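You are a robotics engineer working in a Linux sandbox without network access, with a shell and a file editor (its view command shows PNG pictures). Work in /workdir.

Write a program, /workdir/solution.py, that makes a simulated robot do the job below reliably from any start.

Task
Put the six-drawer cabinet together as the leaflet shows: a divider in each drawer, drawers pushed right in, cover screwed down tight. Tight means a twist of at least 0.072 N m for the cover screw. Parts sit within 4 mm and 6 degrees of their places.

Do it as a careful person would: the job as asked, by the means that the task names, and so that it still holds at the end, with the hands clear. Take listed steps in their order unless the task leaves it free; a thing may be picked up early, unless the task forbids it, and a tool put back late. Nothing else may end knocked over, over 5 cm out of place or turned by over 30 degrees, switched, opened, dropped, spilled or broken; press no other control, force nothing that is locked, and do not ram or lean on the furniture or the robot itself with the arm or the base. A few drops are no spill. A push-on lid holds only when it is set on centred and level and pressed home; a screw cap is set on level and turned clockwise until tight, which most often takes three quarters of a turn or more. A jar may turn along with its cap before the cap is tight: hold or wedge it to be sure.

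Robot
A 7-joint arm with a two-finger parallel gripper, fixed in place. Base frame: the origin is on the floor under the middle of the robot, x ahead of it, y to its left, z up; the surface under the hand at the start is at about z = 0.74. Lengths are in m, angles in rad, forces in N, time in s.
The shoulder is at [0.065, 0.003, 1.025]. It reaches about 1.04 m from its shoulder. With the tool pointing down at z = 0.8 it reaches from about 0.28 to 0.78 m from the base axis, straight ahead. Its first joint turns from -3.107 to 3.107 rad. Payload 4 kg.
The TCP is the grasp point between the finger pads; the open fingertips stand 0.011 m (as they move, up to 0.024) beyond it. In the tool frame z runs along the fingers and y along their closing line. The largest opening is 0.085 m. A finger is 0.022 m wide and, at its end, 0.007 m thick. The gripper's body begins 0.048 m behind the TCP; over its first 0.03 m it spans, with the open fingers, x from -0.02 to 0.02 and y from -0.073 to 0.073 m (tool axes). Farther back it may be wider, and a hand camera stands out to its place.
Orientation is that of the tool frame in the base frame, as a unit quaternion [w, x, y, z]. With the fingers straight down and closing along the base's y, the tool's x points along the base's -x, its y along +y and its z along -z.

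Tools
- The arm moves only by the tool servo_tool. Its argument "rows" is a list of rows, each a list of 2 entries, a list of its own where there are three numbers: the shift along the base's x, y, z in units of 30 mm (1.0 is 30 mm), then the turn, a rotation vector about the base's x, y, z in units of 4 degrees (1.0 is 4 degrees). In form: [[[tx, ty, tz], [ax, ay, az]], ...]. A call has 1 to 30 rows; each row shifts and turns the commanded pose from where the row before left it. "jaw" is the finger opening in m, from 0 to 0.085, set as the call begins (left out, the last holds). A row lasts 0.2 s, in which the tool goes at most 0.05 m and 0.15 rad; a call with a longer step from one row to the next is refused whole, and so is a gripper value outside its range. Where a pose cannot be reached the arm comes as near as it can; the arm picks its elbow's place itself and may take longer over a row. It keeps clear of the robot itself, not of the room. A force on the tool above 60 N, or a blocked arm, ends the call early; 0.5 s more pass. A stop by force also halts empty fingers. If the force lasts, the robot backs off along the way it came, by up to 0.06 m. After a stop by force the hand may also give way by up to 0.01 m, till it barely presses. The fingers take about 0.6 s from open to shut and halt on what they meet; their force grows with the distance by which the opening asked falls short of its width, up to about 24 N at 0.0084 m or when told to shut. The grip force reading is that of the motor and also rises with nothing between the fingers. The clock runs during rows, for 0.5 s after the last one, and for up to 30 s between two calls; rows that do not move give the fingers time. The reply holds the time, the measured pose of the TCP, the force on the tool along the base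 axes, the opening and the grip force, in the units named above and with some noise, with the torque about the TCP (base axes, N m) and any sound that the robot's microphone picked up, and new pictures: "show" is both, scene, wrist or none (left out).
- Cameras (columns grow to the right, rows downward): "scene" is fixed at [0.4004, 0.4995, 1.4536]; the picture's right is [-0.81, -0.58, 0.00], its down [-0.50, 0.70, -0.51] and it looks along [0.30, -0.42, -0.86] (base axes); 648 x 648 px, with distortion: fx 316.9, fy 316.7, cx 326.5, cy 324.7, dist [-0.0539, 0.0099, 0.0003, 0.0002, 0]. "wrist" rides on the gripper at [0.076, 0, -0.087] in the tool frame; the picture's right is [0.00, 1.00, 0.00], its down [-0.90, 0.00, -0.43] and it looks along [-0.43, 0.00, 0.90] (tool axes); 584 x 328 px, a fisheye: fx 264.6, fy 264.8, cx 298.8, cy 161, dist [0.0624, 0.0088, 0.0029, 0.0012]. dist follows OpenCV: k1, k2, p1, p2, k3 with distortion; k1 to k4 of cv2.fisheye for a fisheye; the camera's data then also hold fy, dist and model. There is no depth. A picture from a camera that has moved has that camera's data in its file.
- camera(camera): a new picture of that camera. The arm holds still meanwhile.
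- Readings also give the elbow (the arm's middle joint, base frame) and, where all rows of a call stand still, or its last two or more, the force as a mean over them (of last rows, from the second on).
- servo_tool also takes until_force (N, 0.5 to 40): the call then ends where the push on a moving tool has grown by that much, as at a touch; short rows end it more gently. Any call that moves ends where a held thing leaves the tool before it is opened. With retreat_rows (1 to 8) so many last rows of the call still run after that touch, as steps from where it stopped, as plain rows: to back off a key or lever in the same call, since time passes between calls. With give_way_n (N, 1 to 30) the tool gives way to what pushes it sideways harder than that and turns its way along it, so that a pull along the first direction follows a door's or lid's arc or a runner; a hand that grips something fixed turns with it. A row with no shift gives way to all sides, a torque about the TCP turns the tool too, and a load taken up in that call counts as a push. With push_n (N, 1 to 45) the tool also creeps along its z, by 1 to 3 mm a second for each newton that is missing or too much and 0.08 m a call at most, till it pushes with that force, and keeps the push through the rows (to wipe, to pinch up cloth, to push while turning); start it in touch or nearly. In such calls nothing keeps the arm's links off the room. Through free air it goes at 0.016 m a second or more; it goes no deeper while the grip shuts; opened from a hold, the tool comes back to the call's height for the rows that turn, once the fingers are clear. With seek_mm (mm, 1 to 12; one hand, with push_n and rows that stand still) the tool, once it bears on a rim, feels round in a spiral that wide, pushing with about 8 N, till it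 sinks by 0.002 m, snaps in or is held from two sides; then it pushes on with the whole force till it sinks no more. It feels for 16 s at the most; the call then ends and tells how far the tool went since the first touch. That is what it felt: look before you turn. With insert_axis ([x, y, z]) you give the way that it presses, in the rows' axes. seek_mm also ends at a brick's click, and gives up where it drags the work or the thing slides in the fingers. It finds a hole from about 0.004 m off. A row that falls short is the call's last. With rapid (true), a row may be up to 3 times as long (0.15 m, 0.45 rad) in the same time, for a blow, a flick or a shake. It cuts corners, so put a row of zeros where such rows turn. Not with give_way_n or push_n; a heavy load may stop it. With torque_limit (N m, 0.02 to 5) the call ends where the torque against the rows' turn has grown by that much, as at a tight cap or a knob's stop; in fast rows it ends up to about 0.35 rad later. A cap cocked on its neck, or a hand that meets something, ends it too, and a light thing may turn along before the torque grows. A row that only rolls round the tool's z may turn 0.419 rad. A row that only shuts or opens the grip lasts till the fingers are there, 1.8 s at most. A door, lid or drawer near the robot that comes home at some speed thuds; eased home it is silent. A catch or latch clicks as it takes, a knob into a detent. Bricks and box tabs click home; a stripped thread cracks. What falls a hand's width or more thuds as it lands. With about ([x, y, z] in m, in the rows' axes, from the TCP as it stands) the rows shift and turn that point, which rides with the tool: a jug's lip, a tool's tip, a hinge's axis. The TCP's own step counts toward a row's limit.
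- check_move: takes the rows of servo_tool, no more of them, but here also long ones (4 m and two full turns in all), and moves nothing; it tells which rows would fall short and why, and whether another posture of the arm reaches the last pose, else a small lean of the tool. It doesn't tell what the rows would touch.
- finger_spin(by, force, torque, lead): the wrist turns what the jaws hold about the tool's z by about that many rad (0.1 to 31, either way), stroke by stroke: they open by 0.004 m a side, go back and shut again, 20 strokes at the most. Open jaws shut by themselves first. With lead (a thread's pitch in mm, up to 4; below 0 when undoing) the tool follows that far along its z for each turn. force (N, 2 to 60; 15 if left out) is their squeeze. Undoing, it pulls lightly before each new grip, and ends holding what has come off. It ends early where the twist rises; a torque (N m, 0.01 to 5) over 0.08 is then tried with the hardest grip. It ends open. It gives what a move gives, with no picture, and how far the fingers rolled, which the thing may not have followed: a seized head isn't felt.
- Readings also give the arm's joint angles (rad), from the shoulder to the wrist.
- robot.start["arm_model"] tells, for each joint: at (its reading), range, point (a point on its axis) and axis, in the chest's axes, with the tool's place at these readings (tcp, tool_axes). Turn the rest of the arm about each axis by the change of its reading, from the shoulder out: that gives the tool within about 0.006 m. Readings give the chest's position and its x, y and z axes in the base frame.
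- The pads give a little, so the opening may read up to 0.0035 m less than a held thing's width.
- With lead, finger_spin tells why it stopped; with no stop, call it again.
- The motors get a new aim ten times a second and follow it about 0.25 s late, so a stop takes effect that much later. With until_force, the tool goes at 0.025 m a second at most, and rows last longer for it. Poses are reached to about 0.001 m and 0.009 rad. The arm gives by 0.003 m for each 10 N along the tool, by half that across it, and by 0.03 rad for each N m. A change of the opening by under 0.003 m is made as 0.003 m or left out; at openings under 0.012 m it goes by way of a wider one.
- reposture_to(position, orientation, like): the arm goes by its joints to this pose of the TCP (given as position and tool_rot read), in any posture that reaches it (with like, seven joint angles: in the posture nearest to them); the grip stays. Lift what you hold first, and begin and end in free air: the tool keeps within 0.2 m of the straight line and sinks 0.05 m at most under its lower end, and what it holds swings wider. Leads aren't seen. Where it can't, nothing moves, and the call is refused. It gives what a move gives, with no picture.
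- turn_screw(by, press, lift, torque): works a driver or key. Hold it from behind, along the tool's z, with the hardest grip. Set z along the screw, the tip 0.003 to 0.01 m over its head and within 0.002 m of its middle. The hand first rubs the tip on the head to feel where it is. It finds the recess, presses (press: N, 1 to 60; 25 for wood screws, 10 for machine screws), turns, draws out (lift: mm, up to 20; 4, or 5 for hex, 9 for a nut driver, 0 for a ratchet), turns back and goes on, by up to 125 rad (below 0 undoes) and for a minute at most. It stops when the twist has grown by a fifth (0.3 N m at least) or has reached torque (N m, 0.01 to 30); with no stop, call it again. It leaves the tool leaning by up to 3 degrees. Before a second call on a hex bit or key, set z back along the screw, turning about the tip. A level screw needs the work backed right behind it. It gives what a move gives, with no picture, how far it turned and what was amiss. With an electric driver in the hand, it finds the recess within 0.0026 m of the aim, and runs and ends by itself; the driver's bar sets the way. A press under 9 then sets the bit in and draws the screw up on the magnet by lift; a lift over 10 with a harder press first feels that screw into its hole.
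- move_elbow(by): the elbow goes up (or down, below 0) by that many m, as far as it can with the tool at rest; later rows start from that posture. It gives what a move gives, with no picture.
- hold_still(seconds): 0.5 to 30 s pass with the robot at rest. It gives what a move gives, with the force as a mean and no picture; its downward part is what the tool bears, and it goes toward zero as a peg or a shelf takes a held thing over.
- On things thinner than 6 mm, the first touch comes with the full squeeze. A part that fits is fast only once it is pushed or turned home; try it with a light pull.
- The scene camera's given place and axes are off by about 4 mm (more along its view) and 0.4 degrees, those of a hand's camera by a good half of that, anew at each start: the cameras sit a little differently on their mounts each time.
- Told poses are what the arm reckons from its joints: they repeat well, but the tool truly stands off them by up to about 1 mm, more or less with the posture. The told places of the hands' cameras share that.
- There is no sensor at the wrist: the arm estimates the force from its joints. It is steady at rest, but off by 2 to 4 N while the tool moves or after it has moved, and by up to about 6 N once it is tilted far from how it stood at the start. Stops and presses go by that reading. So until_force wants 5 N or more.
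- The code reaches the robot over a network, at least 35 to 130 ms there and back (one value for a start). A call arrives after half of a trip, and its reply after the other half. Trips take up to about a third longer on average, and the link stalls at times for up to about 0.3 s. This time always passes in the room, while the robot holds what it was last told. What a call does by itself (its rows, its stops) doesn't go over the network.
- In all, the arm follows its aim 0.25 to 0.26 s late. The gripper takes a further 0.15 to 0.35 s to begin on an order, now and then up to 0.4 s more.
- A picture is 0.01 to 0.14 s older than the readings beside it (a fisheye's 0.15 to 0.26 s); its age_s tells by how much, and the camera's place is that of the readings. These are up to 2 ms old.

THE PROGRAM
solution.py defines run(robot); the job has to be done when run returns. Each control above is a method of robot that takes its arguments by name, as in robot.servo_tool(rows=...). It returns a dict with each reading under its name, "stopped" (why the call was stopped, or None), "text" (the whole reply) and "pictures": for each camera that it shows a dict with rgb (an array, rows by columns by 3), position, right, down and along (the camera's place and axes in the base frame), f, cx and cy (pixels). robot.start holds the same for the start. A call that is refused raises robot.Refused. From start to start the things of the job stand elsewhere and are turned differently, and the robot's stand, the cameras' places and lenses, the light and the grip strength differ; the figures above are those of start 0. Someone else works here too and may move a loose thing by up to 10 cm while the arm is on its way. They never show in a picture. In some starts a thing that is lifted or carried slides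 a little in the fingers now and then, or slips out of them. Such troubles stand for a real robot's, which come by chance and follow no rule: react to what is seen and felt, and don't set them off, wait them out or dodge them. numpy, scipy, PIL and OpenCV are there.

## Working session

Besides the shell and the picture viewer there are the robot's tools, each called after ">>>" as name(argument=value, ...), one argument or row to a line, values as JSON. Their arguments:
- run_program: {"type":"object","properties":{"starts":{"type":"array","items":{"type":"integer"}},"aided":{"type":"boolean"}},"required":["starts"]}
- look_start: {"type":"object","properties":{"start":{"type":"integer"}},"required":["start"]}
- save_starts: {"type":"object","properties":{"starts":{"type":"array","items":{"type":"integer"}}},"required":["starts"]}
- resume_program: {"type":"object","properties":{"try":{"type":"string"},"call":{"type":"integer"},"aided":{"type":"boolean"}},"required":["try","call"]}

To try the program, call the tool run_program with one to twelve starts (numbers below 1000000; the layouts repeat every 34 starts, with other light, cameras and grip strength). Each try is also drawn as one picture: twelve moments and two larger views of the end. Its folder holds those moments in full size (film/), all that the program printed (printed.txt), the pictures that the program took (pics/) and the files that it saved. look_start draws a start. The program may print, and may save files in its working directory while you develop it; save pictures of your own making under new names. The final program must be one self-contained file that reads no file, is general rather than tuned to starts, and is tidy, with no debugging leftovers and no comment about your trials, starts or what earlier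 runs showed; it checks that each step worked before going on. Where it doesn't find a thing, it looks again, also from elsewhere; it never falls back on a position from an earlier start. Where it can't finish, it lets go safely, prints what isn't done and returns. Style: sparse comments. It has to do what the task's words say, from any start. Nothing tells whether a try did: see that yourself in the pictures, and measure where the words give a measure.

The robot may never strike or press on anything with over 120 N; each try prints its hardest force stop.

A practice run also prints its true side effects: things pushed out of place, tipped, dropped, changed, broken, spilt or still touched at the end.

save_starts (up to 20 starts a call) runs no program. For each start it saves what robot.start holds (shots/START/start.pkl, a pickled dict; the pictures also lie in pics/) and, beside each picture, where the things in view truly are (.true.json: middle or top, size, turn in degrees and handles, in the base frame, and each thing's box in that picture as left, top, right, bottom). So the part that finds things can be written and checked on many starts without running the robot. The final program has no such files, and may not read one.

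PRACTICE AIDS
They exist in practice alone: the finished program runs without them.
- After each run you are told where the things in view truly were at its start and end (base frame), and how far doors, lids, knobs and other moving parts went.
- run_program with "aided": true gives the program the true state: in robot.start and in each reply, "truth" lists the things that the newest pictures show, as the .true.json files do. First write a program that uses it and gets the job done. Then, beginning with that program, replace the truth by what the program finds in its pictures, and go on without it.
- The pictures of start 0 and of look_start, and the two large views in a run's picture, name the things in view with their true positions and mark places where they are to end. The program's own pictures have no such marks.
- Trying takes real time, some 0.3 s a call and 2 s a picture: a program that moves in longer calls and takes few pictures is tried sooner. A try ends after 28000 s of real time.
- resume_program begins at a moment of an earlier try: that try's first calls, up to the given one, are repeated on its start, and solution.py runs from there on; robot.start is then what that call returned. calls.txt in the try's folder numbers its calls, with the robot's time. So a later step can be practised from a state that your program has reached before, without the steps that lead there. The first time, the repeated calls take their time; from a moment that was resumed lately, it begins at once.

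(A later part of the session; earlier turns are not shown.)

```bash
cd /workdir && ls && wc -l src/*.py dev/*.py && cat build.sh && cat src/a_geom.py
```

```text
build.sh
dev
pics
runs
shots
solution.py
src
start0
v
   190 src/a_geom.py
   137 src/b_arm.py
   124 src/c_parts.py
   238 src/d_sight.py
    72 src/e_map.py
   310 src/f_cell.py
    72 src/g_job.py
    51 dev/base.py
    25 dev/base2.py
    22 dev/c1.py
    11 dev/c2.py
    16 dev/c3.py
    22 dev/c4.py
    21 dev/c5.py
    23 dev/c6.py
    26 dev/cam.py
     9 dev/e1.py
    39 dev/e2.py
    23 dev/e3.py
    37 dev/fv.py
    12 dev/grid.py
    31 dev/kin.py
    16 dev/lib.py
    23 dev/m1.py
    22 dev/m2.py
    38 dev/m3.py
    29 dev/m4.py
    29 dev/m5.py
     8 dev/m6.py
    82 dev/meas.py
    17 dev/mont.py
    10 dev/q1.py
     6 dev/q2.py
    17 dev/q3.py
    16 dev/q4.py
     7 dev/q5.py
    21 dev/q6.py
    15 dev/tab.py
    19 dev/tab2.py
     9 dev/up.py
     8 dev/vw.py
    99 dev/wrap.py
  2002 total
#!/bin/bash
# build.sh final | dev [extra.py]
cd /workdir
if [ "$1" = final ]; then cat src/*.py > solution.py; else (cat src/*.py; echo "VERBOSE = ${V:-0}"; cat dev/wrap.py $2) > solution.py; fi
python -c "import ast;ast.parse(open('solution.py').read())" && wc -l solution.py
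"""Assembles the six-drawer cabinet: parts are located by fitting box models to the wrist camera's pictures."""
import copy
import itertools

import cv2
import numpy as np
from numpy.linalg import inv
from scipy import ndimage
from scipy.spatial import cKDTree
from scipy.spatial.transform import Rotation

MM = 1e-3
DEG = np.pi / 180
UP = np.array([0.0, 0.0, 1.0])


# ---------------------------------------------------------------- poses (4 x 4 matrices)

def pose(at=(0, 0, 0), axes=None):
    T = np.eye(4)
    T[:3, 3] = at
    if axes is not None:
        T[:3, :3] = axes
    return T


def shift(x=0.0, y=0.0, z=0.0):
    return pose((x, y, z))


def turn(x=0.0, y=0.0, z=0.0):
    return pose(axes=Rotation.from_rotvec([x, y, z]).as_matrix())


def flat(x, y, z, yaw):
    return shift(x, y, z) @ turn(z=yaw)


def apply(T, points):
    return np.asarray(points) @ T[:3, :3].T + T[:3, 3]


def rotvec(T):
    return Rotation.from_matrix(T[:3, :3]).as_rotvec()


def yaw_of(T):
    return np.arctan2(T[1, 0] - T[0, 1], T[0, 0] + T[1, 1])


def wrap(angle):
    return (angle + np.pi) % (2 * np.pi) - np.pi


def unit(v):
    return v / np.maximum(np.linalg.norm(v, axis=-1, keepdims=True), 1e-12)


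def gap(A, B):
    """Distance and angle between two poses."""
    return np.linalg.norm(A[:3, 3] - B[:3, 3]), np.linalg.norm(rotvec(inv(A) @ B))


def nudge(T, step, pivot):
    """T shifted by step[:3] and turned by step[3:], both in the axes of the pose pivot."""
    return pivot @ pose(step[:3]) @ turn(*step[3:]) @ inv(pivot) @ T


DOWN, ABOUT = turn(y=np.pi), turn(z=np.pi)
MOUNT = pose((0.0756, 0.0, -0.0868), np.array([[0, -0.90260, -0.43048], [1, 0, 0], [0, -0.43048, 0.90260]]))


# ---------------------------------------------------------------- shapes

class Shape:
    """Boxes (x0, x1, y0, y1, z0, z1) and level rings (x, y, z, radius) in mm, with points along their edges."""

    def __init__(self, boxes, rings=(), hidden=(), step=2.5):
        drawn = np.sort(np.array(boxes, float).reshape(-1, 3, 2), axis=2) * MM
        self.boxes = np.concatenate([drawn, np.sort(np.array(hidden, float).reshape(-1, 3, 2), axis=2) * MM])
        self.low, self.high = self.boxes[:, :, 0].min(0), self.boxes[:, :, 1].max(0)
        self.centre = (self.low + self.high) / 2
        points, tangents = [], []
        for box, axis in itertools.product(drawn, range(3)):
            length = box[axis, 1] - box[axis, 0]
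            if length < 4 * MM and len(drawn) > 1:
                continue
            spots = np.linspace(0.4, 0.6, 7) if length < 4 * MM else np.linspace(0, 1, max(3, int(length / step / MM) + 1))[1:-1]
            a, b = np.delete(np.eye(3), axis, 0)
            for i, j in itertools.product((0, 1), repeat=2):
                line = np.outer(box[axis, 0] + length * spots, np.eye(3)[axis])
                line += a * (box[:, i] @ a) + b * (box[:, j] @ b)
                filled = [self.holds(line + 5e-5 * (u * a + v * b)) for u in (-1, 1) for v in (-1, 1)]
                line = line[np.sum(filled, 0) % 2 == 1]
                points.append(line)
                tangents.append(np.tile(np.eye(3)[axis] * length, (len(line), 1)))
        for x, y, z, radius in rings:
            t = np.arange(12) * np.pi / 6
            points.append(np.c_[x + radius * np.cos(t), y + radius * np.sin(t), z + 0 * t] * MM)
            tangents.append(np.c_[-np.sin(t), np.cos(t), 0 * t] * radius * MM)
        self.points, self.tangents = np.concatenate(points), np.concatenate(tangents)
        self.corners = np.array(list(itertools.product(*zip(self.low, self.high))))

    def holds(self, points, margin=0.0):
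        p = points[:, None, :]
        return ((p > self.boxes[:, :, 0] - margin) & (p < self.boxes[:, :, 1] + margin)).all(2).any(1)

    def covers(self, points, margin=0.0):
        return ((points[:, :2] > self.low[:2] - margin) & (points[:, :2] < self.high[:2] + margin)).all(1)

    def outline(self, eye):
        """The edge points in sight of the eye, with tangents as long as the edges run straight."""
        seen = ~hides(self.boxes, eye, self.points)
        return self.points[seen], self.tangents[seen]

    def only(self, chosen):
        part = copy.copy(self)
        part.points, part.tangents = self.points[chosen], self.tangents[chosen]
        return part

    def bearing(self, shape, T):
        """The shape together with another that stands square on it."""
        both, T = copy.copy(self), pose(T[:3, 3], np.round(T[:3, :3]))
        boxes = np.sort(apply(T, shape.boxes.transpose(0, 2, 1)).transpose(0, 2, 1), axis=2)
        both.boxes, both.points = np.concatenate([self.boxes, boxes]), np.concatenate([self.points, apply(T, shape.points)])
        both.tangents = np.concatenate([self.tangents, shape.tangents @ T[:3, :3].T])
        return both

    def marks(self):
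        """The shape with only those edges that tell its front from its back."""
        return self.only(cKDTree(self.points * [-1, -1, 1]).query(self.points)[0] > 1.8 * MM)


class Turned(Shape):
    """Cylinders (radius, z0, z1 in mm) about the z axis."""

    def __init__(self, cylinders):
        super().__init__([[-0.8 * r, 0.8 * r, -0.8 * r, 0.8 * r, z0, z1] for r, z0, z1 in cylinders])
        self.cylinders = np.array(cylinders) * MM

    def outline(self, eye):
        t = np.arctan2(eye[1], eye[0]) + np.arange(24) * np.pi / 12
        out, along = np.c_[np.cos(t), np.sin(t), 0 * t], np.c_[-np.sin(t), np.cos(t), 0 * t]
        points, tangents = [], []
        for radius, z0, z1 in self.cylinders:
            for z, faced in ((z0, eye[2] < z0), (z1, eye[2] > z1)):
                rim = np.flatnonzero((out @ eye > 0) != faced)[::1 + (radius < 3 * MM)]
                points.append(radius * out[rim] + z * UP)
                tangents.append(radius * along[rim])
            for side in out[[6, 18]]:
                points.append(radius * side + np.arange(z0 + MM, z1 - MM / 2, MM)[:, None] * UP)
                tangents.append(np.tile((z1 - z0) * UP, (len(points[-1]), 1)))
        points, tangents = np.concatenate(points), np.concatenate(tangents)
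        seen = ~hides(self.boxes, eye, points) & ~hides(self.boxes, 2 * points.mean(0) - eye, points)
        return points[seen], tangents[seen]


class Lines:
    """Straight edges (two ends in mm) and their mirror images in y, never hidden."""

    def __init__(self, ends):
        ends = np.concatenate([ends, np.array(ends) * [1, -1, 1]]) * MM
        self.points = np.concatenate([np.linspace(a, b, 6) for a, b in ends])
        self.tangents = np.repeat(ends[:, 1] - ends[:, 0], 6, 0)

    def outline(self, eye):
        return self.points, self.tangents


def hides(boxes, eye, points):
    """Which points the boxes hide from the eye."""
    ray = points - eye
    ray[ray == 0] = 1e-12
    end = 1 - 3e-4 / np.linalg.norm(ray, axis=1)
    slope = (1 / ray).T.copy()
    hidden = np.zeros(len(points), bool)
    for box in boxes + [2e-5, -2e-5] - eye[:, None]:
        a, b = box[:, :1] * slope, box[:, 1:] * slope
        enter, leave = np.minimum(a, b).max(0), np.maximum(a, b).min(0)
        hidden |= (enter < leave) & (leave > 0) & (enter < end)
    return hidden


def mirrored(items, axes='x'):
    """Boxes together with their mirror images."""
    items = [list(item) for item in items]
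    for axis in axes:
        k = 2 * 'xy'.index(axis)
        items += [item[:k] + [-item[k + 1], -item[k]] + item[k + 2:] for item in items]
    return items
```

```bash
cd /workdir && cat src/b_arm.py src/c_parts.py
```

```text
# ---------------------------------------------------------------- the arm

class Kinematics:
    def __init__(self, start):
        model, chest = start['arm_model'], np.array(start['chest axes'], float).T
        self.range = np.array(model['range'])
        self.points = np.array(model['point']) @ chest.T + start['chest position']
        self.axes = unit(np.array(model['axis']) @ chest.T)
        self.tool = pose(chest @ model['tcp'] + start['chest position'], chest @ np.array(model['tool_axes']).T)
        self.shoulder = np.r_[self.points[0, :2], self.points[1, 2]]
        self.hand = np.linalg.norm(self.tool[:3, 3] - self.points[5])
        self.span = np.linalg.norm(self.points[[3, 5]] - [self.shoulder, self.points[3]], axis=1).sum()

    def polar(self, p):
        d = p[:2] - self.shoulder[:2]
        return np.hypot(*d), np.arctan2(d[1], d[0])

    def spare(self, T):
        """How much farther the arm could stretch at this pose."""
        return self.span - np.linalg.norm(T[:3, 3] - self.hand * T[:3, 2] - self.shoulder)

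    def joints(self, T):
        """Joint angles for a pose, with the elbow up."""
        wrist = T[:3, 3] - self.hand * T[:3, 2]
        radius, bearing = self.polar(wrist)
        upper = np.linalg.norm(self.points[3] - self.shoulder)
        fore = self.span - upper
        d = min(np.linalg.norm(wrist - self.shoulder), self.span - 1e-4)
        elbow = np.arccos(np.clip((d * d - upper ** 2 - fore ** 2) / (2 * upper * fore), -1, 1))
        lift = np.arctan2(radius, wrist[2] - self.shoulder[2]) - np.arctan2(fore * np.sin(elbow), upper + fore * np.cos(elbow))
        R = inv(turn(z=bearing) @ turn(y=lift + elbow)) @ T @ turn(z=np.pi)
        return np.array([bearing, lift, 0, elbow, -np.arctan2(R[1, 2], R[0, 2]),
                         np.arccos(np.clip(R[2, 2], -1, 1)), -np.arctan2(R[2, 1], -R[2, 0])])

    def strain(self, T):
        """Grows from zero as a pose nears the arm's limits; over 1 it is hardly within reach."""
        q = self.joints(T)
        margin = np.minimum(q - self.range[:, 0], self.range[:, 1] - q)
        return max(0, 1 - (self.spare(T) - 0.008) / 0.03, 1 - margin[[1, 3, 5]].min() / 0.25, 0.9 - margin[6] / 0.6)


def lean_and_yaw(T):
    """A tool's orientation as a yaw from DOWN and a lean that follows it."""
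    axis = np.cross(-UP, T[:3, 2])
    lean = unit(axis) * np.arctan2(np.linalg.norm(axis), -T[2, 2])
    return lean, yaw_of(turn(*-lean) @ T @ DOWN)


def tool_pose(at, yaw, lean=(0, 0, 0)):
    return pose(at) @ turn(*lean) @ turn(z=yaw) @ DOWN


class Arm:
    def __init__(self, robot):
        self.robot, self.kin = robot, Kinematics(robot.start)
        self.note(robot.start)

    def note(self, reply, aim=None, free=False):
        """Takes in a reply. Rows go on from the commanded pose, which the measured one scatters about."""
        w, x, y, z = reply['tool_rot']
        self.tool = pose(reply['position'], Rotation.from_quat([x, y, z, w]).as_matrix())
        if aim is None or reply['stopped'] or gap(aim, self.tool)[0] > 6 * MM:
            self.aim, self.readings = self.tool, 1
        elif not free:
            self.aim = aim
        else:
            self.readings = min(self.readings + 1, 6)
            self.aim = nudge(aim, np.r_[apply(inv(aim), self.tool[:3, 3]), rotvec(inv(aim) @ self.tool)] / self.readings, aim)
        self.joints, self.force = np.array(reply['joint angles']), np.array(reply['force'])
        self.width, self.stopped, self.reply = reply['width'], reply['stopped'], reply
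        return reply

    def between(self, A, B, pace, spin):
        """Poses on the way from A to B; the wrist turns the way that its last joint allows."""
        (lean_a, yaw_a), (lean_b, yaw_b) = lean_and_yaw(A), lean_and_yaw(B)
        sweep = wrap(yaw_b - yaw_a)
        if abs(sweep) > 0.3:
            qa, qb = self.kin.joints(A), self.kin.joints(B)
            needed = qb[6] - qa[6] + qb[0] - qa[0]
            sweep = needed + wrap(sweep - needed)
        count = int(max(np.linalg.norm(B[:3, 3] - A[:3, 3]) / pace,
                        np.hypot(sweep, np.linalg.norm(lean_b - lean_a)) / spin)) + 1
        return [tool_pose(A[:3, 3] + t * (B[:3, 3] - A[:3, 3]), yaw_a + t * sweep, lean_a + t * (lean_b - lean_a))
                for t in np.arange(1, count + 1) / count]

    def move(self, *goals, pace=0.04, spin=0.11, rest=0, show='none', **options):
        """Goes through the poses in straight lines; False if the arm was stopped on the way."""
        path = [self.aim]
        for goal in goals:
            path += self.between(path[-1], goal, pace, spin)
        path += path[-1:] * rest
        rows = [[((B[:3, 3] - A[:3, 3]) / 0.03).tolist(), (rotvec(B @ inv(A)) / (4 * DEG)).tolist()]
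                for A, B in zip(path, path[1:])]
        for i in range(0, len(rows), 30):
            reply = self.robot.servo_tool(rows=rows[i:i + 30], show=show if i + 30 >= len(rows) else 'none', **options)
            self.note(reply, path[min(i + 30, len(rows))], bool(goals) and 'until_force' not in options)
            if self.stopped:
                return False
        return True

    def settle(self, goal, points, tolerance):
        """The joints move in small jumps: eases the pose on till points that ride with the tool stand near their aims."""
        for _ in range(10):
            if np.linalg.norm((apply(goal, points) - apply(self.tool, points))[:, :2], axis=1).max() < tolerance:
                break
            step = np.r_[apply(inv(self.tool), goal[:3, 3]), rotvec(inv(self.tool) @ goal)]
            self.move(nudge(self.aim, 0.3 * step, self.aim))

    def reposture(self, T):
        x, y, z, w = Rotation.from_matrix(T[:3, :3]).as_quat().tolist()
        self.note(self.robot.reposture_to(position=T[:3, 3].tolist(), orientation=[w, x, y, z],
                                          like=self.kin.joints(T).tolist()))

    def open(self, width, show='none'):
        self.note(self.robot.servo_tool(rows=[[[0, 0, 0], [0, 0, 0]]], jaw=float(width), show=show), self.aim)

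    def within_reach(self, T):
        """The pose, drawn toward the shoulder as far as the arm needs."""
        while self.kin.spare(T) < 0.012:
            T = pose(0.004 * unit((self.kin.shoulder - T[:3, 3]) * [1, 1, 0])) @ T
        return T

    def route(self, goal, height):
        """Poses that lead up, round the shoulder at the given height and over to the goal."""
        ends = [self.aim, goal]
        above = [self.within_reach(shift(z=max(0, height - T[2, 3])) @ T) for T in ends]
        (radius_a, bearing_a), (radius_b, bearing_b) = (self.kin.polar(T[:3, 3]) for T in above)
        steps = self.between(*above, 0.03, 0.1)
        for i, T in enumerate(steps[:-1], 1):
            t = i / len(steps)
            radius = radius_a + t * (radius_b - radius_a)
            radius -= max(0, radius - 0.55) * min(1, abs(bearing_b - bearing_a) / 0.6) * np.sin(np.pi * t)
            bearing = bearing_a + t * (bearing_b - bearing_a)
            T[:2, 3] = self.kin.shoulder[:2] + radius * np.array([np.cos(bearing), np.sin(bearing)])
        return above[:1] + [self.within_reach(T) for T in steps] + [goal]


# ---------------------------------------------------------------- the parts (mm, origin at the middle of the foot)

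BAYS = (-0.057, 0.0, 0.057)
SLOTS = [(i - 2.5) * 34 for i in range(6)]
LANDS = [-102.6] + [y + side for y in SLOTS for side in (-2.2, 2.2)] + [102.6]

FRAME = Shape([[-100, 100, -57.8, 57.8, 4, 15.6]]
              + mirrored([[87.9, 100, -57.8, 57.8, 15.6, 88], [84.25, 87.9, -54.5, 48.5, 15.6, 49.8],
                          [27.2, 29.9, -53.75, 48.3, 15.6, 49.8]])
              + mirrored([[84.25, 87.9, 54.5, 57.8, 15.6, 88]], 'xy'),
              rings=[(x, 0, 88, 2.67) for x in (-94, 94)], hidden=mirrored([[92, 96, 38, 42, 88, 92]], 'xy'))
COVER = Shape([[-100, 100, -58, 58, 0, 5]], rings=[(x, y, 5, 2.65) for x in (-94, 94) for y in (-40, 0, 40)],
              hidden=[[-52, 52, -6, 6, 5, 44]])
SHELF = Shape([[-87, 87, -51, 51, 0, 3.5]] + mirrored([[27.2, 29.9, -51, 51, 3.5, 36.8], [84.4, 87, -51, 51, 3.5, 36.8]]))
PANEL = Shape([[-87, 87, -1.8, 1.8, 0, 71]], step=5)
STAND = Shape([[-70, 70, -19.8, 19.8, 0, 5]] + mirrored([[-70, 70, 2.2, 19.8, 5, 20]], 'y'))
DRAWER = Shape([[-26, 26, -50, 50, 0, 3.3], [-11, 11, -63, -50, 4, 13.5]] + mirrored([[23.4, 26, -50, 50, 3.3, 32]])
               + mirrored([[-23.4, 23.4, 47.4, 50, 3.3, 32]], 'y'), hidden=mirrored([[20.5, 23.4, 2, 4.5, 3.3, 30]], 'xy'))
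DIVIDER = Shape([[-22.5, 22.5, -1.5, 1.5, 0, 27]], step=3)
RACK = Shape([[-29.8, 29.8, -102.6, 102.6, 0, 5], [-29.8, 29.8, 102.6, 145, 0, 12.9]]
             + [[-29.8, 29.8, a, b, 5, 13.6] for a, b in zip(LANDS[::2], LANDS[1::2])])
PADS = Lines([[(-10.9, 42.6, -22), (-10.9, 42.6, 5)], [(-6, 42.6, 11), (6, 42.6, 11)], [(11, 45.5, 7.3), (11, 48, 7.3)],
              [(11, 44.1, -22), (11, 44.1, 5)], [(11, 49.2, -22), (11, 49.2, 5)], [(11, 45.5, -26.4), (11, 48, -26.4)]])


def fingertip(width):
    """How far the fingertips stand beyond the TCP."""
    return 0.0242 - 0.05715 * (1 - np.sqrt(1 - (width / 0.1143 - 0.087) ** 2))


def finger_boxes(width):
    half, tip = width * 500, fingertip(width) / MM
    boxes = mirrored([[-11.5, 11.5, half - 0.5, half + 8, tip - 38, tip + 0.5],
                      [-14, 14, half + 2, half + 17, tip - 48, tip - 22],
                      [-20, 20, 0.6 * half, half + 30, -48, tip - 42]], 'y') + [[-22, 22, -73, 73, -80, -48]]
    return np.array(boxes).reshape(-1, 3, 2) * MM


def hand_points(width):
    """Points all over the fingers, the gripper's body and the camera."""
    rear = np.array([[-42, 42, -48, 48, -170, -85], [42, 102, -40, 40, -130, -78]]).reshape(-1, 3, 2) * MM
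    return np.concatenate([list(itertools.product(*[np.linspace(a, b, 2 + int((b - a) / 0.02)) for a, b in box]))
                           for box in np.concatenate([finger_boxes(width), rear])])


class Grip:
    """A pinch with the fingertips at a point (mm) of a part, leaning about the closing line."""

    def __init__(self, at, yaw, thick, lean=0, fits=True):
        self.width, self.opening, self.lean = thick * MM, (thick + 15) * MM, lean
        self.fits = fits
        self.pose = flat(*np.array(at) * MM, yaw * DEG) @ turn(y=lean * DEG) @ DOWN @ shift(z=-fingertip(self.width))


def grips(spots, leans, fits=True):
    return [Grip(at, yaw + half, thick, lean, fits) for at, yaw, thick in spots for half in (0, 180) for lean in leans]


class Kind:
    """What a part looks like from above (colours on levels, outline), and how it can be held."""

    def __init__(self, name, shape, colour, levels, holds=(), even=True):
        self.name, self.shape, self.colour, self.levels = name, shape, colour, levels
        self.grips, self.even = holds, even
        self.plate = len(shape.boxes) == 1
        self.foot = shape.boxes[0] if shape is DRAWER else np.c_[shape.low, shape.high]


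SLIGHT, STEEP = range(-20, 21, 10), range(-50, 51, 10)
DRAWER_GRIPS = (grips([((0, -48.7, 18), 0, 2.6)], [0])
                + grips([((0, y, 18), 0, 2.6) for y in (-48.7, 48.7)] + [((0, y, 16), 90, 52) for y in (-25, 0, 25)]
                        + [((x, y, 17), 90, 2.6) for x in (-24.7, 24.7) for y in (-25, 25)], STEEP, False))
SHELF_GRIPS = (grips([((0, 0, 15), 90, 59.8)], SLIGHT)
               + grips([((0, y, 17), 90, 59.8) for y in (-25, 0, 25)] + [((x, 0, 15), 90, 2.7) for x in (-85.7, 85.7)], STEEP, False))
# The panel is held off its middle, so that the camera looks down past one end.
PANEL_GRIPS = [Grip((side * max(0, 22 + 2.1 * lean), 0, 48), 90 + side * 90, 3.6, lean) for side in (-1, 1) for lean in SLIGHT]
KINDS = {kind.name: kind for kind in [
    Kind('frame', FRAME, 'teal', (0.015, 0.045), grips([((0, 0, 28), 90, 59.8)], SLIGHT, False), even=False),
    Kind('cover', COVER, 'teal', (0.003,), grips([((0, 0, 26), 0, 12)], SLIGHT) + grips([((0, 0, 26), 0, 12)], STEEP, False)),
    Kind('blue drawer', DRAWER, 'blue', (0.003, 0.028), DRAWER_GRIPS, even=False),
    Kind('yellow drawer', DRAWER, 'yellow', (0.003, 0.028), DRAWER_GRIPS, even=False),
    Kind('rack', RACK, 'wood', (0.003, 0.015), even=False),
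    Kind('shelf', SHELF, 'grey', (0.003, 0.015), SHELF_GRIPS),
    Kind('stand', STAND, 'wood', (0.003, 0.015)),
    Kind('back panel', PANEL, 'wood', (), PANEL_GRIPS),
    Kind('divider', DIVIDER, 'grey', (), grips([((0, 0, 13), 0, 3)], [0])),
]}


class Part:
    def __init__(self, name, place=np.eye(4), base=None):
        self.name, self.kind, self.shape, self.pose = name, KINDS[name], KINDS[name].shape, place
        self.base, self.load, self.fitted = None, [], False
        self.rest_on(base)

    def move_to(self, place):
        for part in self.load:
            part.move_to(place @ inv(self.pose) @ part.pose)
        self.pose = place

    def rest_on(self, base):
        if self.base:
            self.base.load.remove(self)
        self.base = base
        if base:
            base.load.append(self)

    def root(self):
        return self.base.root() if self.base else self

    def family(self):
        return [self] + [part for rider in self.load for part in rider.family()]

    def whole(self):
        shape = self.shape
        for part in self.family()[1:]:
            shape = shape.bearing(part.shape, inv(self.pose) @ part.pose)
        return shape

    @property
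    def centre(self):
        return apply(self.pose, self.shape.centre)
```

```bash
cd /workdir && cat src/d_sight.py src/e_map.py
```

```text
# ---------------------------------------------------------------- pictures

# log(red / green) and log(blue / green), less the table's
TINTS = {'table': [(0, 0)], 'grey': [(-0.06, 0.15)], 'teal': [(-0.3, 0.28)], 'wood': [(0.2, -0.1)],
         'blue': [(-0.4, 0.75), (-0.7, 1.0)], 'yellow': [(0.2, -0.8), (0.22, -1.5)], 'other': [(-0.6, -0.3), (0.7, -0.3)]}
COLOURS = list(TINTS)


class View:
    """A picture of the wrist camera, with the tool's pose and the opening at that moment."""

    def __init__(self, picture, width, mount):
        self.lens, self.width = picture, width
        self.image = picture['rgb'].astype(np.float32)
        axes = Rotation.from_matrix(np.stack([picture['right'], picture['down'], picture['along']], 1)).as_matrix()
        self.tool = pose(picture['position'], axes) @ inv(MOUNT)
        self.camera = self.tool @ mount
        grain = np.abs(self.image - cv2.GaussianBlur(self.image, (0, 0), 2))
        self.faint = 0.8 + 1.1 * np.median(grain)
        self.labels = None

    def project(self, points):
        p, lens = apply(inv(self.camera), points), self.lens
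        r = np.hypot(p[..., 0], p[..., 1]) + 1e-12
        angle = np.arctan2(r, p[..., 2])
        scale = angle * np.polyval(list(lens['dist'][3::-1]) + [1], angle ** 2) / r
        return np.stack([p[..., 0] * scale * lens['f'] + lens['cx'], p[..., 1] * scale * lens['fy'] + lens['cy']], -1)

    def shows(self, points, others=(), border=4):
        """Which points lie in the picture, not hidden by the hand or the other parts."""
        pixels, eye = self.project(points), self.camera[:3, 3]
        seen = ((pixels > border) & (pixels < np.array(self.image.shape[1::-1]) - 1 - border)).all(1)
        for boxes, T in [(finger_boxes(self.width), self.tool)] + [(part.shape.boxes, part.pose) for part in others]:
            seen[seen] = ~hides(boxes, apply(inv(T), eye), apply(inv(T), points[seen]))
        return seen

    def tones(self, blur=1.2):
        """Per pixel: the two colour ratios and the brightness, as logarithms."""
        r, g, b = np.log(cv2.GaussianBlur(self.image, (0, 0), blur) + 3).transpose(2, 0, 1)
        return np.stack([r - g, b - g, g], -1)

    def colours(self, points, table):
        """The index in COLOURS of what the picture shows at these points."""
        if self.labels is None:
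            tones = self.tones() - table
            away = [np.min([np.linalg.norm(tones[..., :2] - tint, axis=-1) for tint in TINTS[name]], 0) for name in COLOURS]
            self.labels = np.argmin(away, 0)
            self.labels[(self.labels < 2) & (tones[..., 2] < -1.2)] = COLOURS.index('other')
        pixels = np.clip(np.rint(self.project(points)).astype(int), 0, np.array(self.image.shape[1::-1]) - 1)
        return self.labels[pixels[:, 1], pixels[:, 0]]


def table_tone(views):
    tones = np.concatenate([view.tones(2)[10:200:3, 100:-100:3].reshape(-1, 3) for view in views])
    counts, *bins = np.histogram2d(tones[:, 0], tones[:, 1], 100, [[-1, 1], [-1, 1]])
    counts = ndimage.gaussian_filter(counts, 1)
    # The table is the most yellowish of the colours that fill much of the pictures.
    peaks = np.argwhere((counts == ndimage.maximum_filter(counts, 5)) & (counts > 0.3 * counts.max()))
    i, j = peaks[peaks[:, 1].argmin()]
    return np.median(tones[np.linalg.norm(tones[:, :2] - [bins[0][i] + 0.01, bins[1][j] + 0.01], axis=1) < 0.05], 0)


# ---------------------------------------------------------------- fitting a shape's edges to pictures

class Edges:
    """The edges that a picture shows across a shape's outline, up to reach pixels from it."""

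    def __init__(self, view, shape, T, others, reach, most=900):
        self.view = view
        local, tangents = shape.outline(apply(inv(T), view.camera[:3, 3]))
        points, tangents = apply(T, local), tangents @ T[:3, :3].T
        pixels = view.project(points)
        along = (view.project(points + 1e-3 * tangents) - pixels) / 1e-3
        length = np.linalg.norm(along, axis=1)
        keep = np.flatnonzero((isinstance(shape, Lines) | view.shows(points, others)) & (length > 2))
        keep = keep[::len(keep) // most + 1]
        self.local, self.pixels, self.normals = local[keep], pixels[keep], unit(along[keep])[:, ::-1] * [-1, 1]
        self.worth = np.minimum(2 * np.linalg.norm(np.cross(unit(points - view.camera[:3, 3]), unit(tangents)), axis=1), 1)[keep]
        along = unit(along[keep]) * np.clip(length[keep, None] / 10, 0.25, 1)
        steps = np.arange(-np.ceil(2 * reach) - 5, np.ceil(2 * reach) + 6) / 2
        self.offsets = steps[4:-4]
        self.peaks = self.strength = np.zeros((0, len(self.offsets)))
        if len(keep):
            xy = (self.pixels[:, None] + steps[:, None] * self.normals[:, None]).astype(np.float32)
            profile = np.mean([cv2.remap(view.image, xy + np.float32(k * along[:, None]), None, cv2.INTER_CUBIC,
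                                         borderMode=cv2.BORDER_REPLICATE) for k in (-2.4, -1.2, 0, 1.2, 2.4)], 0)
            slope = np.linalg.norm(2 * ndimage.gaussian_filter1d(profile, 1.3, axis=1, order=1), axis=2)[:, 3:-3]
            before, at, after = slope[:, :-2], slope[:, 1:-1], slope[:, 2:]
            self.peaks = self.offsets + 0.25 * (before - after) / np.minimum(before - 2 * at + after, -1e-6)
            self.strength = np.clip((at / view.faint - 1) / 2.5, 0, 1) * ((at > before) & (at >= after))

    def match(self, spread):
        """Takes the likeliest edge for each point; gives how many points' worth of the outline are borne out."""
        merit = self.strength * np.exp(-0.5 * (np.clip(self.peaks / spread, -9, 9)) ** 2)
        best = np.arange(len(merit)), merit.argmax(1)
        self.weights = self.strength[best]
        self.found = self.pixels + self.normals * np.where(self.weights > 0, self.peaks[best], 0)[:, None]
        return merit[best] @ self.worth

    def misfit(self, T, pivot):
        """Pixels from the outline to the matched edges, and how the outline answers to a nudge about the pivot."""
        points = apply(T, self.local)
        pixels = self.view.project(points)
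        pull = np.stack([((self.view.project(points + 1e-5 * axis) - pixels) * self.normals).sum(1) / 1e-5
                         for axis in pivot[:3, :3].T], 1)
        return ((self.found - pixels) * self.normals).sum(1), np.c_[pull, np.cross(apply(inv(pivot), points), pull)]

    def trust(self, miss, spread):
        return self.weights * self.worth / (1 + (miss / spread) ** 2) ** 2 / 0.7 ** 2


def slack(x=0.0, y=0.0, z=0.0, rx=0.0, ry=0.0, rz=0.0):
    """How far a pose may be off, in mm and degrees."""
    return np.array([x * MM, y * MM, z * MM, rx * DEG, ry * DEG, rz * DEG]) + 1e-7


def search(shape, T, views, doubt, pivot, others):
    """The nudge within the doubt that puts most of the outline on edges, tried over the three widest ways."""
    sets = [Edges(view, shape, T, others, 1, 900 // len(views)) for view in views]
    for edges in sets:
        edges.match(1)
    motion = np.concatenate([edges.misfit(T, pivot)[1] for edges in sets]) * doubt
    if len(motion) < 3:
        return np.zeros(6)
    travel = np.sqrt(np.mean(motion ** 2, 0))
    ways = np.argsort(-travel)[:3]
    counts = np.clip(np.ceil(travel[ways] / 0.6), 1, 14).astype(int)
    blur = max(0.6, 0.8 * (travel[ways] / counts).max())
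    reach = min(np.percentile(np.abs(motion[:, ways]).sum(1), 90) + 2, 45)
    sets = [Edges(view, shape, T, others, reach, 900 // len(views)) for view in views]
    strength = np.concatenate([edges.strength * edges.worth[:, None] for edges in sets])
    merit = ndimage.grey_dilation(np.log(strength + 1e-3), mode='nearest',
                                  structure=-0.5 * (np.arange(-12, 13)[None] / 2 / blur) ** 2)
    merit = np.exp(merit).astype(np.float32)
    merit[:, [0, -1]] = 0
    grid = np.array(list(itertools.product(*[np.linspace(-1, 1, 2 * n + 1) for n in counts])), np.float32)
    columns = np.float32(2 * motion[:, ways]) @ grid.T + np.float32(merit.shape[1] / 2)
    score = np.take_along_axis(merit, np.clip(columns, 0, merit.shape[1] - 1).astype(np.int32), 1).mean(0)
    step = np.zeros(6)
    step[ways] = grid[np.argmax(score * (1 - 0.03 * (grid ** 2).sum(1)))]
    return step * doubt


def fit(shape, T, views, doubt, pivot=None, others=()):
    """The pose near T that suits the pictures, the share of the outline that they bear out, and its point count."""
    pivot = T if pivot is None else pivot
    step = search(shape, T, views, doubt, pivot, others)
    for spread in (1.5, 1.0, 0.7):
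        sets = [Edges(view, shape, nudge(T, step, pivot), others, 2 * spread) for view in views]
        merit, count = sum(edges.match(spread) for edges in sets), sum(edges.worth.sum() for edges in sets)
        for _ in range(3):
            normal, pull = np.diag(4 / doubt ** 2), -4 * step / doubt ** 2
            for edges in sets:
                miss, motion = edges.misfit(nudge(T, step, pivot), pivot)
                weighed = motion.T * edges.trust(miss, spread)
                normal, pull = normal + weighed @ motion, pull + weighed @ miss
            step = step + np.linalg.solve(normal, pull)
    return nudge(T, step, pivot), merit / max(count, 8), count


def fit_held(shape, T, view, pivot, others):
    """As fit, for a part between the pads: it can slide and swivel along them, and hardly move across them."""
    best = fit(shape, T, [view], slack(1.5, 0.7, 1.2, 0.7, 1.2, 0.7), pivot, others)
    for swivel in (0, -5, 5, -10, 10, -16, 16):
        slid = fit(shape, nudge(T, slack(z=2, ry=swivel), pivot), [view], slack(6, 0.7, 6, 0.7, 3.5, 0.7), pivot, others)
        margin = 0.04 + 0.002 * abs(swivel)
        if slid[1] - margin > best[1]:
            best = slid[0], slid[1] - margin, slid[2]
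    return best


def plate_end(part, T, view, table):
    """How far along its length a plate seen edge-on stands from T, by the lower corner nearer the camera."""
    side, offsets = np.sign(apply(inv(T), view.camera[:3, 3])[0]), np.arange(-60, 61) * 1e-4
    points = apply(T, [[(side * (part.shape.high[0] + x), y * part.shape.high[1], 0) for y in (-0.4, 0, 0.4)] for x in offsets])
    profile = cv2.remap(view.image, np.float32(view.project(points)), None, cv2.INTER_CUBIC).mean(1)
    tones = np.log(np.maximum(ndimage.gaussian_filter1d(profile, 3, axis=0), 0) + 3)
    tints = tones[:, [0, 2]] - tones[:, [1]] - table[:2]
    change = np.linalg.norm(tints[20:] - tints[:-20], axis=1)
    edge = 10 + np.argmax(change >= max(0.6 * change.max(), 0.15))
    if change.max() < 0.15 or np.linalg.norm(tints[:edge - 9].mean(0) - TINTS[part.kind.colour][0]) > 0.3:
        return np.inf
    slope = np.linalg.norm(ndimage.gaussian_filter1d(profile, 3.5, axis=0, order=1), axis=1)
    return side * offsets[edge + np.argmax(slope[edge:edge + 13])]


def support(shape, T, views, others=()):
    """The share of the outline that the pictures bear out; a middling one if little of it is seen."""
    sets = [Edges(view, shape, T, others, 2) for view in views]
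    return (sum(edges.match(0.8) for edges in sets) + 3) / (sum(edges.worth.sum() for edges in sets) + 10)


def facing(shape, T, views, others=()):
    """By how much the pictures favour the pose over the same turned about."""
    return support(shape.marks(), T, views, others) - support(shape.marks(), T @ ABOUT, views, others)


def calibrate(views, known, mount, height):
    """Adjusts the camera's mount, the table's height, the parts' poses and the arm's small errors to one another."""
    pairs, parts = [], [part for part in known if not part.base]
    for (i, view), (j, part) in itertools.product(enumerate(views), enumerate(parts)):
        others = [other for other in known if other is not part]
        if view.shows(apply(part.pose, part.shape.corners)).sum() >= 4:
            T, share, count = fit(part.shape, part.pose, [view], slack(9, 9, 4, rz=4), others=others)
            if share > 0.35 and count > 60:
                pairs.append((i, j, T, others))
    doubt = np.concatenate([slack(3, 3, 3, 0.3, 0.3, 0.3), [0.5 * MM]] + [slack(0.4, 0.4, 0.4, 0.04, 0.04, 0.04)] * len(views)
                           + [slack(30, 30, 0, rz=20)] * len(parts))
    state, tools, places = np.zeros(len(doubt)), [view.tool for view in views], [part.pose for part in parts]
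    sets = [Edges(views[i], parts[j].shape, T, others, 2) for i, j, T, others in pairs]
    pads = [Edges(view, PADS, fit(PADS, view.tool, [view], slack(5, 5, 8))[0], (), 2) for view in views[::2]]
    for spread in (8, 3, 1.5, 1.0, 0.7, 0.7):
        if spread < 1.5:
            sets = [Edges(views[i], parts[j].shape, parts[j].pose, others, 2 * spread) for i, j, _, others in pairs]
        normal, pull = np.diag(1 / doubt ** 2), -state / doubt ** 2
        for (i, j, _, _), edges in zip(pairs, sets):
            edges.match(min(spread, 1))
            miss, by_part = edges.misfit(parts[j].pose, places[j])
            by_mount, by_arm = (-edges.misfit(parts[j].pose, pivot)[1] for pivot in (views[i].camera, tools[i]))
            motion = np.c_[by_mount, by_part[:, 2], by_arm, by_part]
            columns = np.r_[0:7, 7 + 6 * i + np.arange(6), 7 + 6 * (len(views) + j) + np.arange(6)]
            weighed = motion.T * edges.trust(miss, spread)
            normal[np.ix_(columns, columns)] += weighed @ motion
            pull[columns] += weighed @ miss
        for edges, step in zip(pads, state[7:].reshape(-1, 6)[::2]):
            edges.match(1)
            miss, motion = edges.misfit(nudge(edges.view.tool, step, edges.view.tool), edges.view.camera)
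            normal[:6, :6] += motion.T * edges.trust(miss, spread) @ motion
            pull[:6] -= motion.T * edges.trust(miss, spread) @ miss
        state += np.linalg.solve(normal, pull)
        steps, fixed = state[7:].reshape(-1, 6), nudge(mount, state[:6], mount)
        for view, tool, step in zip(views, tools, steps):
            view.camera = nudge(tool, step, tool) @ fixed
        for part, place, step in zip(parts, places, steps[len(views):]):
            part.move_to(shift(z=state[6]) @ nudge(place, step, place))
    return fixed, height + state[6]


# ---------------------------------------------------------------- the table seen from above

CELL = 0.004
GRID = np.stack(np.meshgrid(np.arange(0, 1.15, CELL), np.arange(-0.75, 0.85, CELL), indexing='ij'), -1)


class Plan:
    """The colours that a set of pictures shows on levels above the table."""

    def __init__(self, views, height, table):
        self.views, self.height, self.table, self.levels = views, height, table, {}

    def level(self, z):
        if z not in self.levels:
            points = np.c_[GRID.reshape(-1, 2), np.full(GRID[..., 0].size, self.height + z)]
            labels = [np.where(view.shows(points), view.colours(points, self.table), -1) for view in self.views]
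            self.levels[z] = np.array(labels, np.int8).reshape(-1, *GRID.shape[:2])
        return self.levels[z]

    def share(self, colours, heights):
        """Per cell, the share of the pictures that show one of the colours; zero where none looks."""
        labels = np.concatenate([self.level(z) for z in heights])
        return np.isin(labels, [COLOURS.index(c) for c in colours]).sum(0) / np.maximum((labels >= 0).sum(0), 1)

    def top(self):
        """The cells of the table top, with what stands on it."""
        patches, _ = ndimage.label(ndimage.binary_opening(self.share(['table'], [0]) > 0.6, iterations=2))
        sizes = np.bincount(patches.ravel())[1:]
        cells = np.argwhere(np.isin(patches, 1 + np.flatnonzero(sizes > 0.2 * sizes.max(initial=0))))
        inside = np.zeros(patches.shape, np.uint8)
        if len(cells):
            cv2.fillConvexPoly(inside, cv2.convexHull(cells[:, ::-1].astype(np.int32)), 1)
        return inside > 0

    def bare_round(self, shape, T):
        """The share of the cells round a standing shape where the table shows."""
        cells = apply(inv(T), np.c_[GRID.reshape(-1, 2), np.full(GRID[..., 0].size, self.height)])
        return np.mean(self.share(['table'], [0]).ravel()[shape.covers(cells, 0.016) & ~shape.covers(cells, 0.006)] > 0.2)

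    def clutter(self, parts):
        """Points over the table that no picture sees past, to the table or to one of the parts."""
        cells = GRID[::2, ::2][self.top()[::2, ::2]]
        points = np.concatenate([np.c_[cells, np.full(len(cells), self.height + z)] for z in np.arange(0.012, 0.2, 0.012)])
        sights = np.zeros(len(points))
        for view in self.views:
            shown = view.shows(points)
            past = shown & (view.colours(points, self.table) == 0)
            for part in parts:
                box, eye = np.c_[part.shape.low - 0.005, part.shape.high + 0.005], view.camera[:3, 3]
                ray = np.flatnonzero(shown & ~past)
                past[ray] = hides(box[None], apply(inv(part.pose), eye), apply(inv(part.pose), 9 * points[ray] - 8 * eye))
            points, sights = points[~past], (sights + shown)[~past]
        return cKDTree(points[sights > 1])

    def oblongs(self, colours, heights, size, count):
        """The poses (up to a half turn) of the patches most like an oblong of this size and colour."""
        fill = np.float32(np.clip((self.share(colours, heights) - 0.35) / 0.5, 0, 1))
        xy = np.stack(np.meshgrid(*[np.arange(-40, 41) * CELL] * 2, indexing='ij'), -1)
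        yaws, scores = np.arange(0, 180, 4) * DEG, []
        for yaw in yaws:
            out = (np.abs(xy @ turn(z=yaw)[:2, :2]) - np.array(size) / 2).max(2)
            inner, outer = np.clip(0.5 - out / CELL, 0, 1), np.clip(3.5 - out / CELL, 0, 1)
            scores.append(cv2.filter2D(fill, -1, np.float32(inner / inner.sum() - 0.8 * (outer - inner) / (outer - inner).sum())))
        best, which, found = np.max(scores, 0) * self.top(), np.argmax(scores, 0), []
        while len(found) < count and best.max() > 0.25:
            cell = np.unravel_index(best.argmax(), best.shape)
            found.append(flat(*GRID[cell], self.height, yaws[which[cell]]))
            local = (GRID - GRID[cell]) @ found[-1][:2, :2]
            best[(np.abs(local) < np.array(size) / 2 + 0.4 * min(size)).all(2)] = 0
        return found
```

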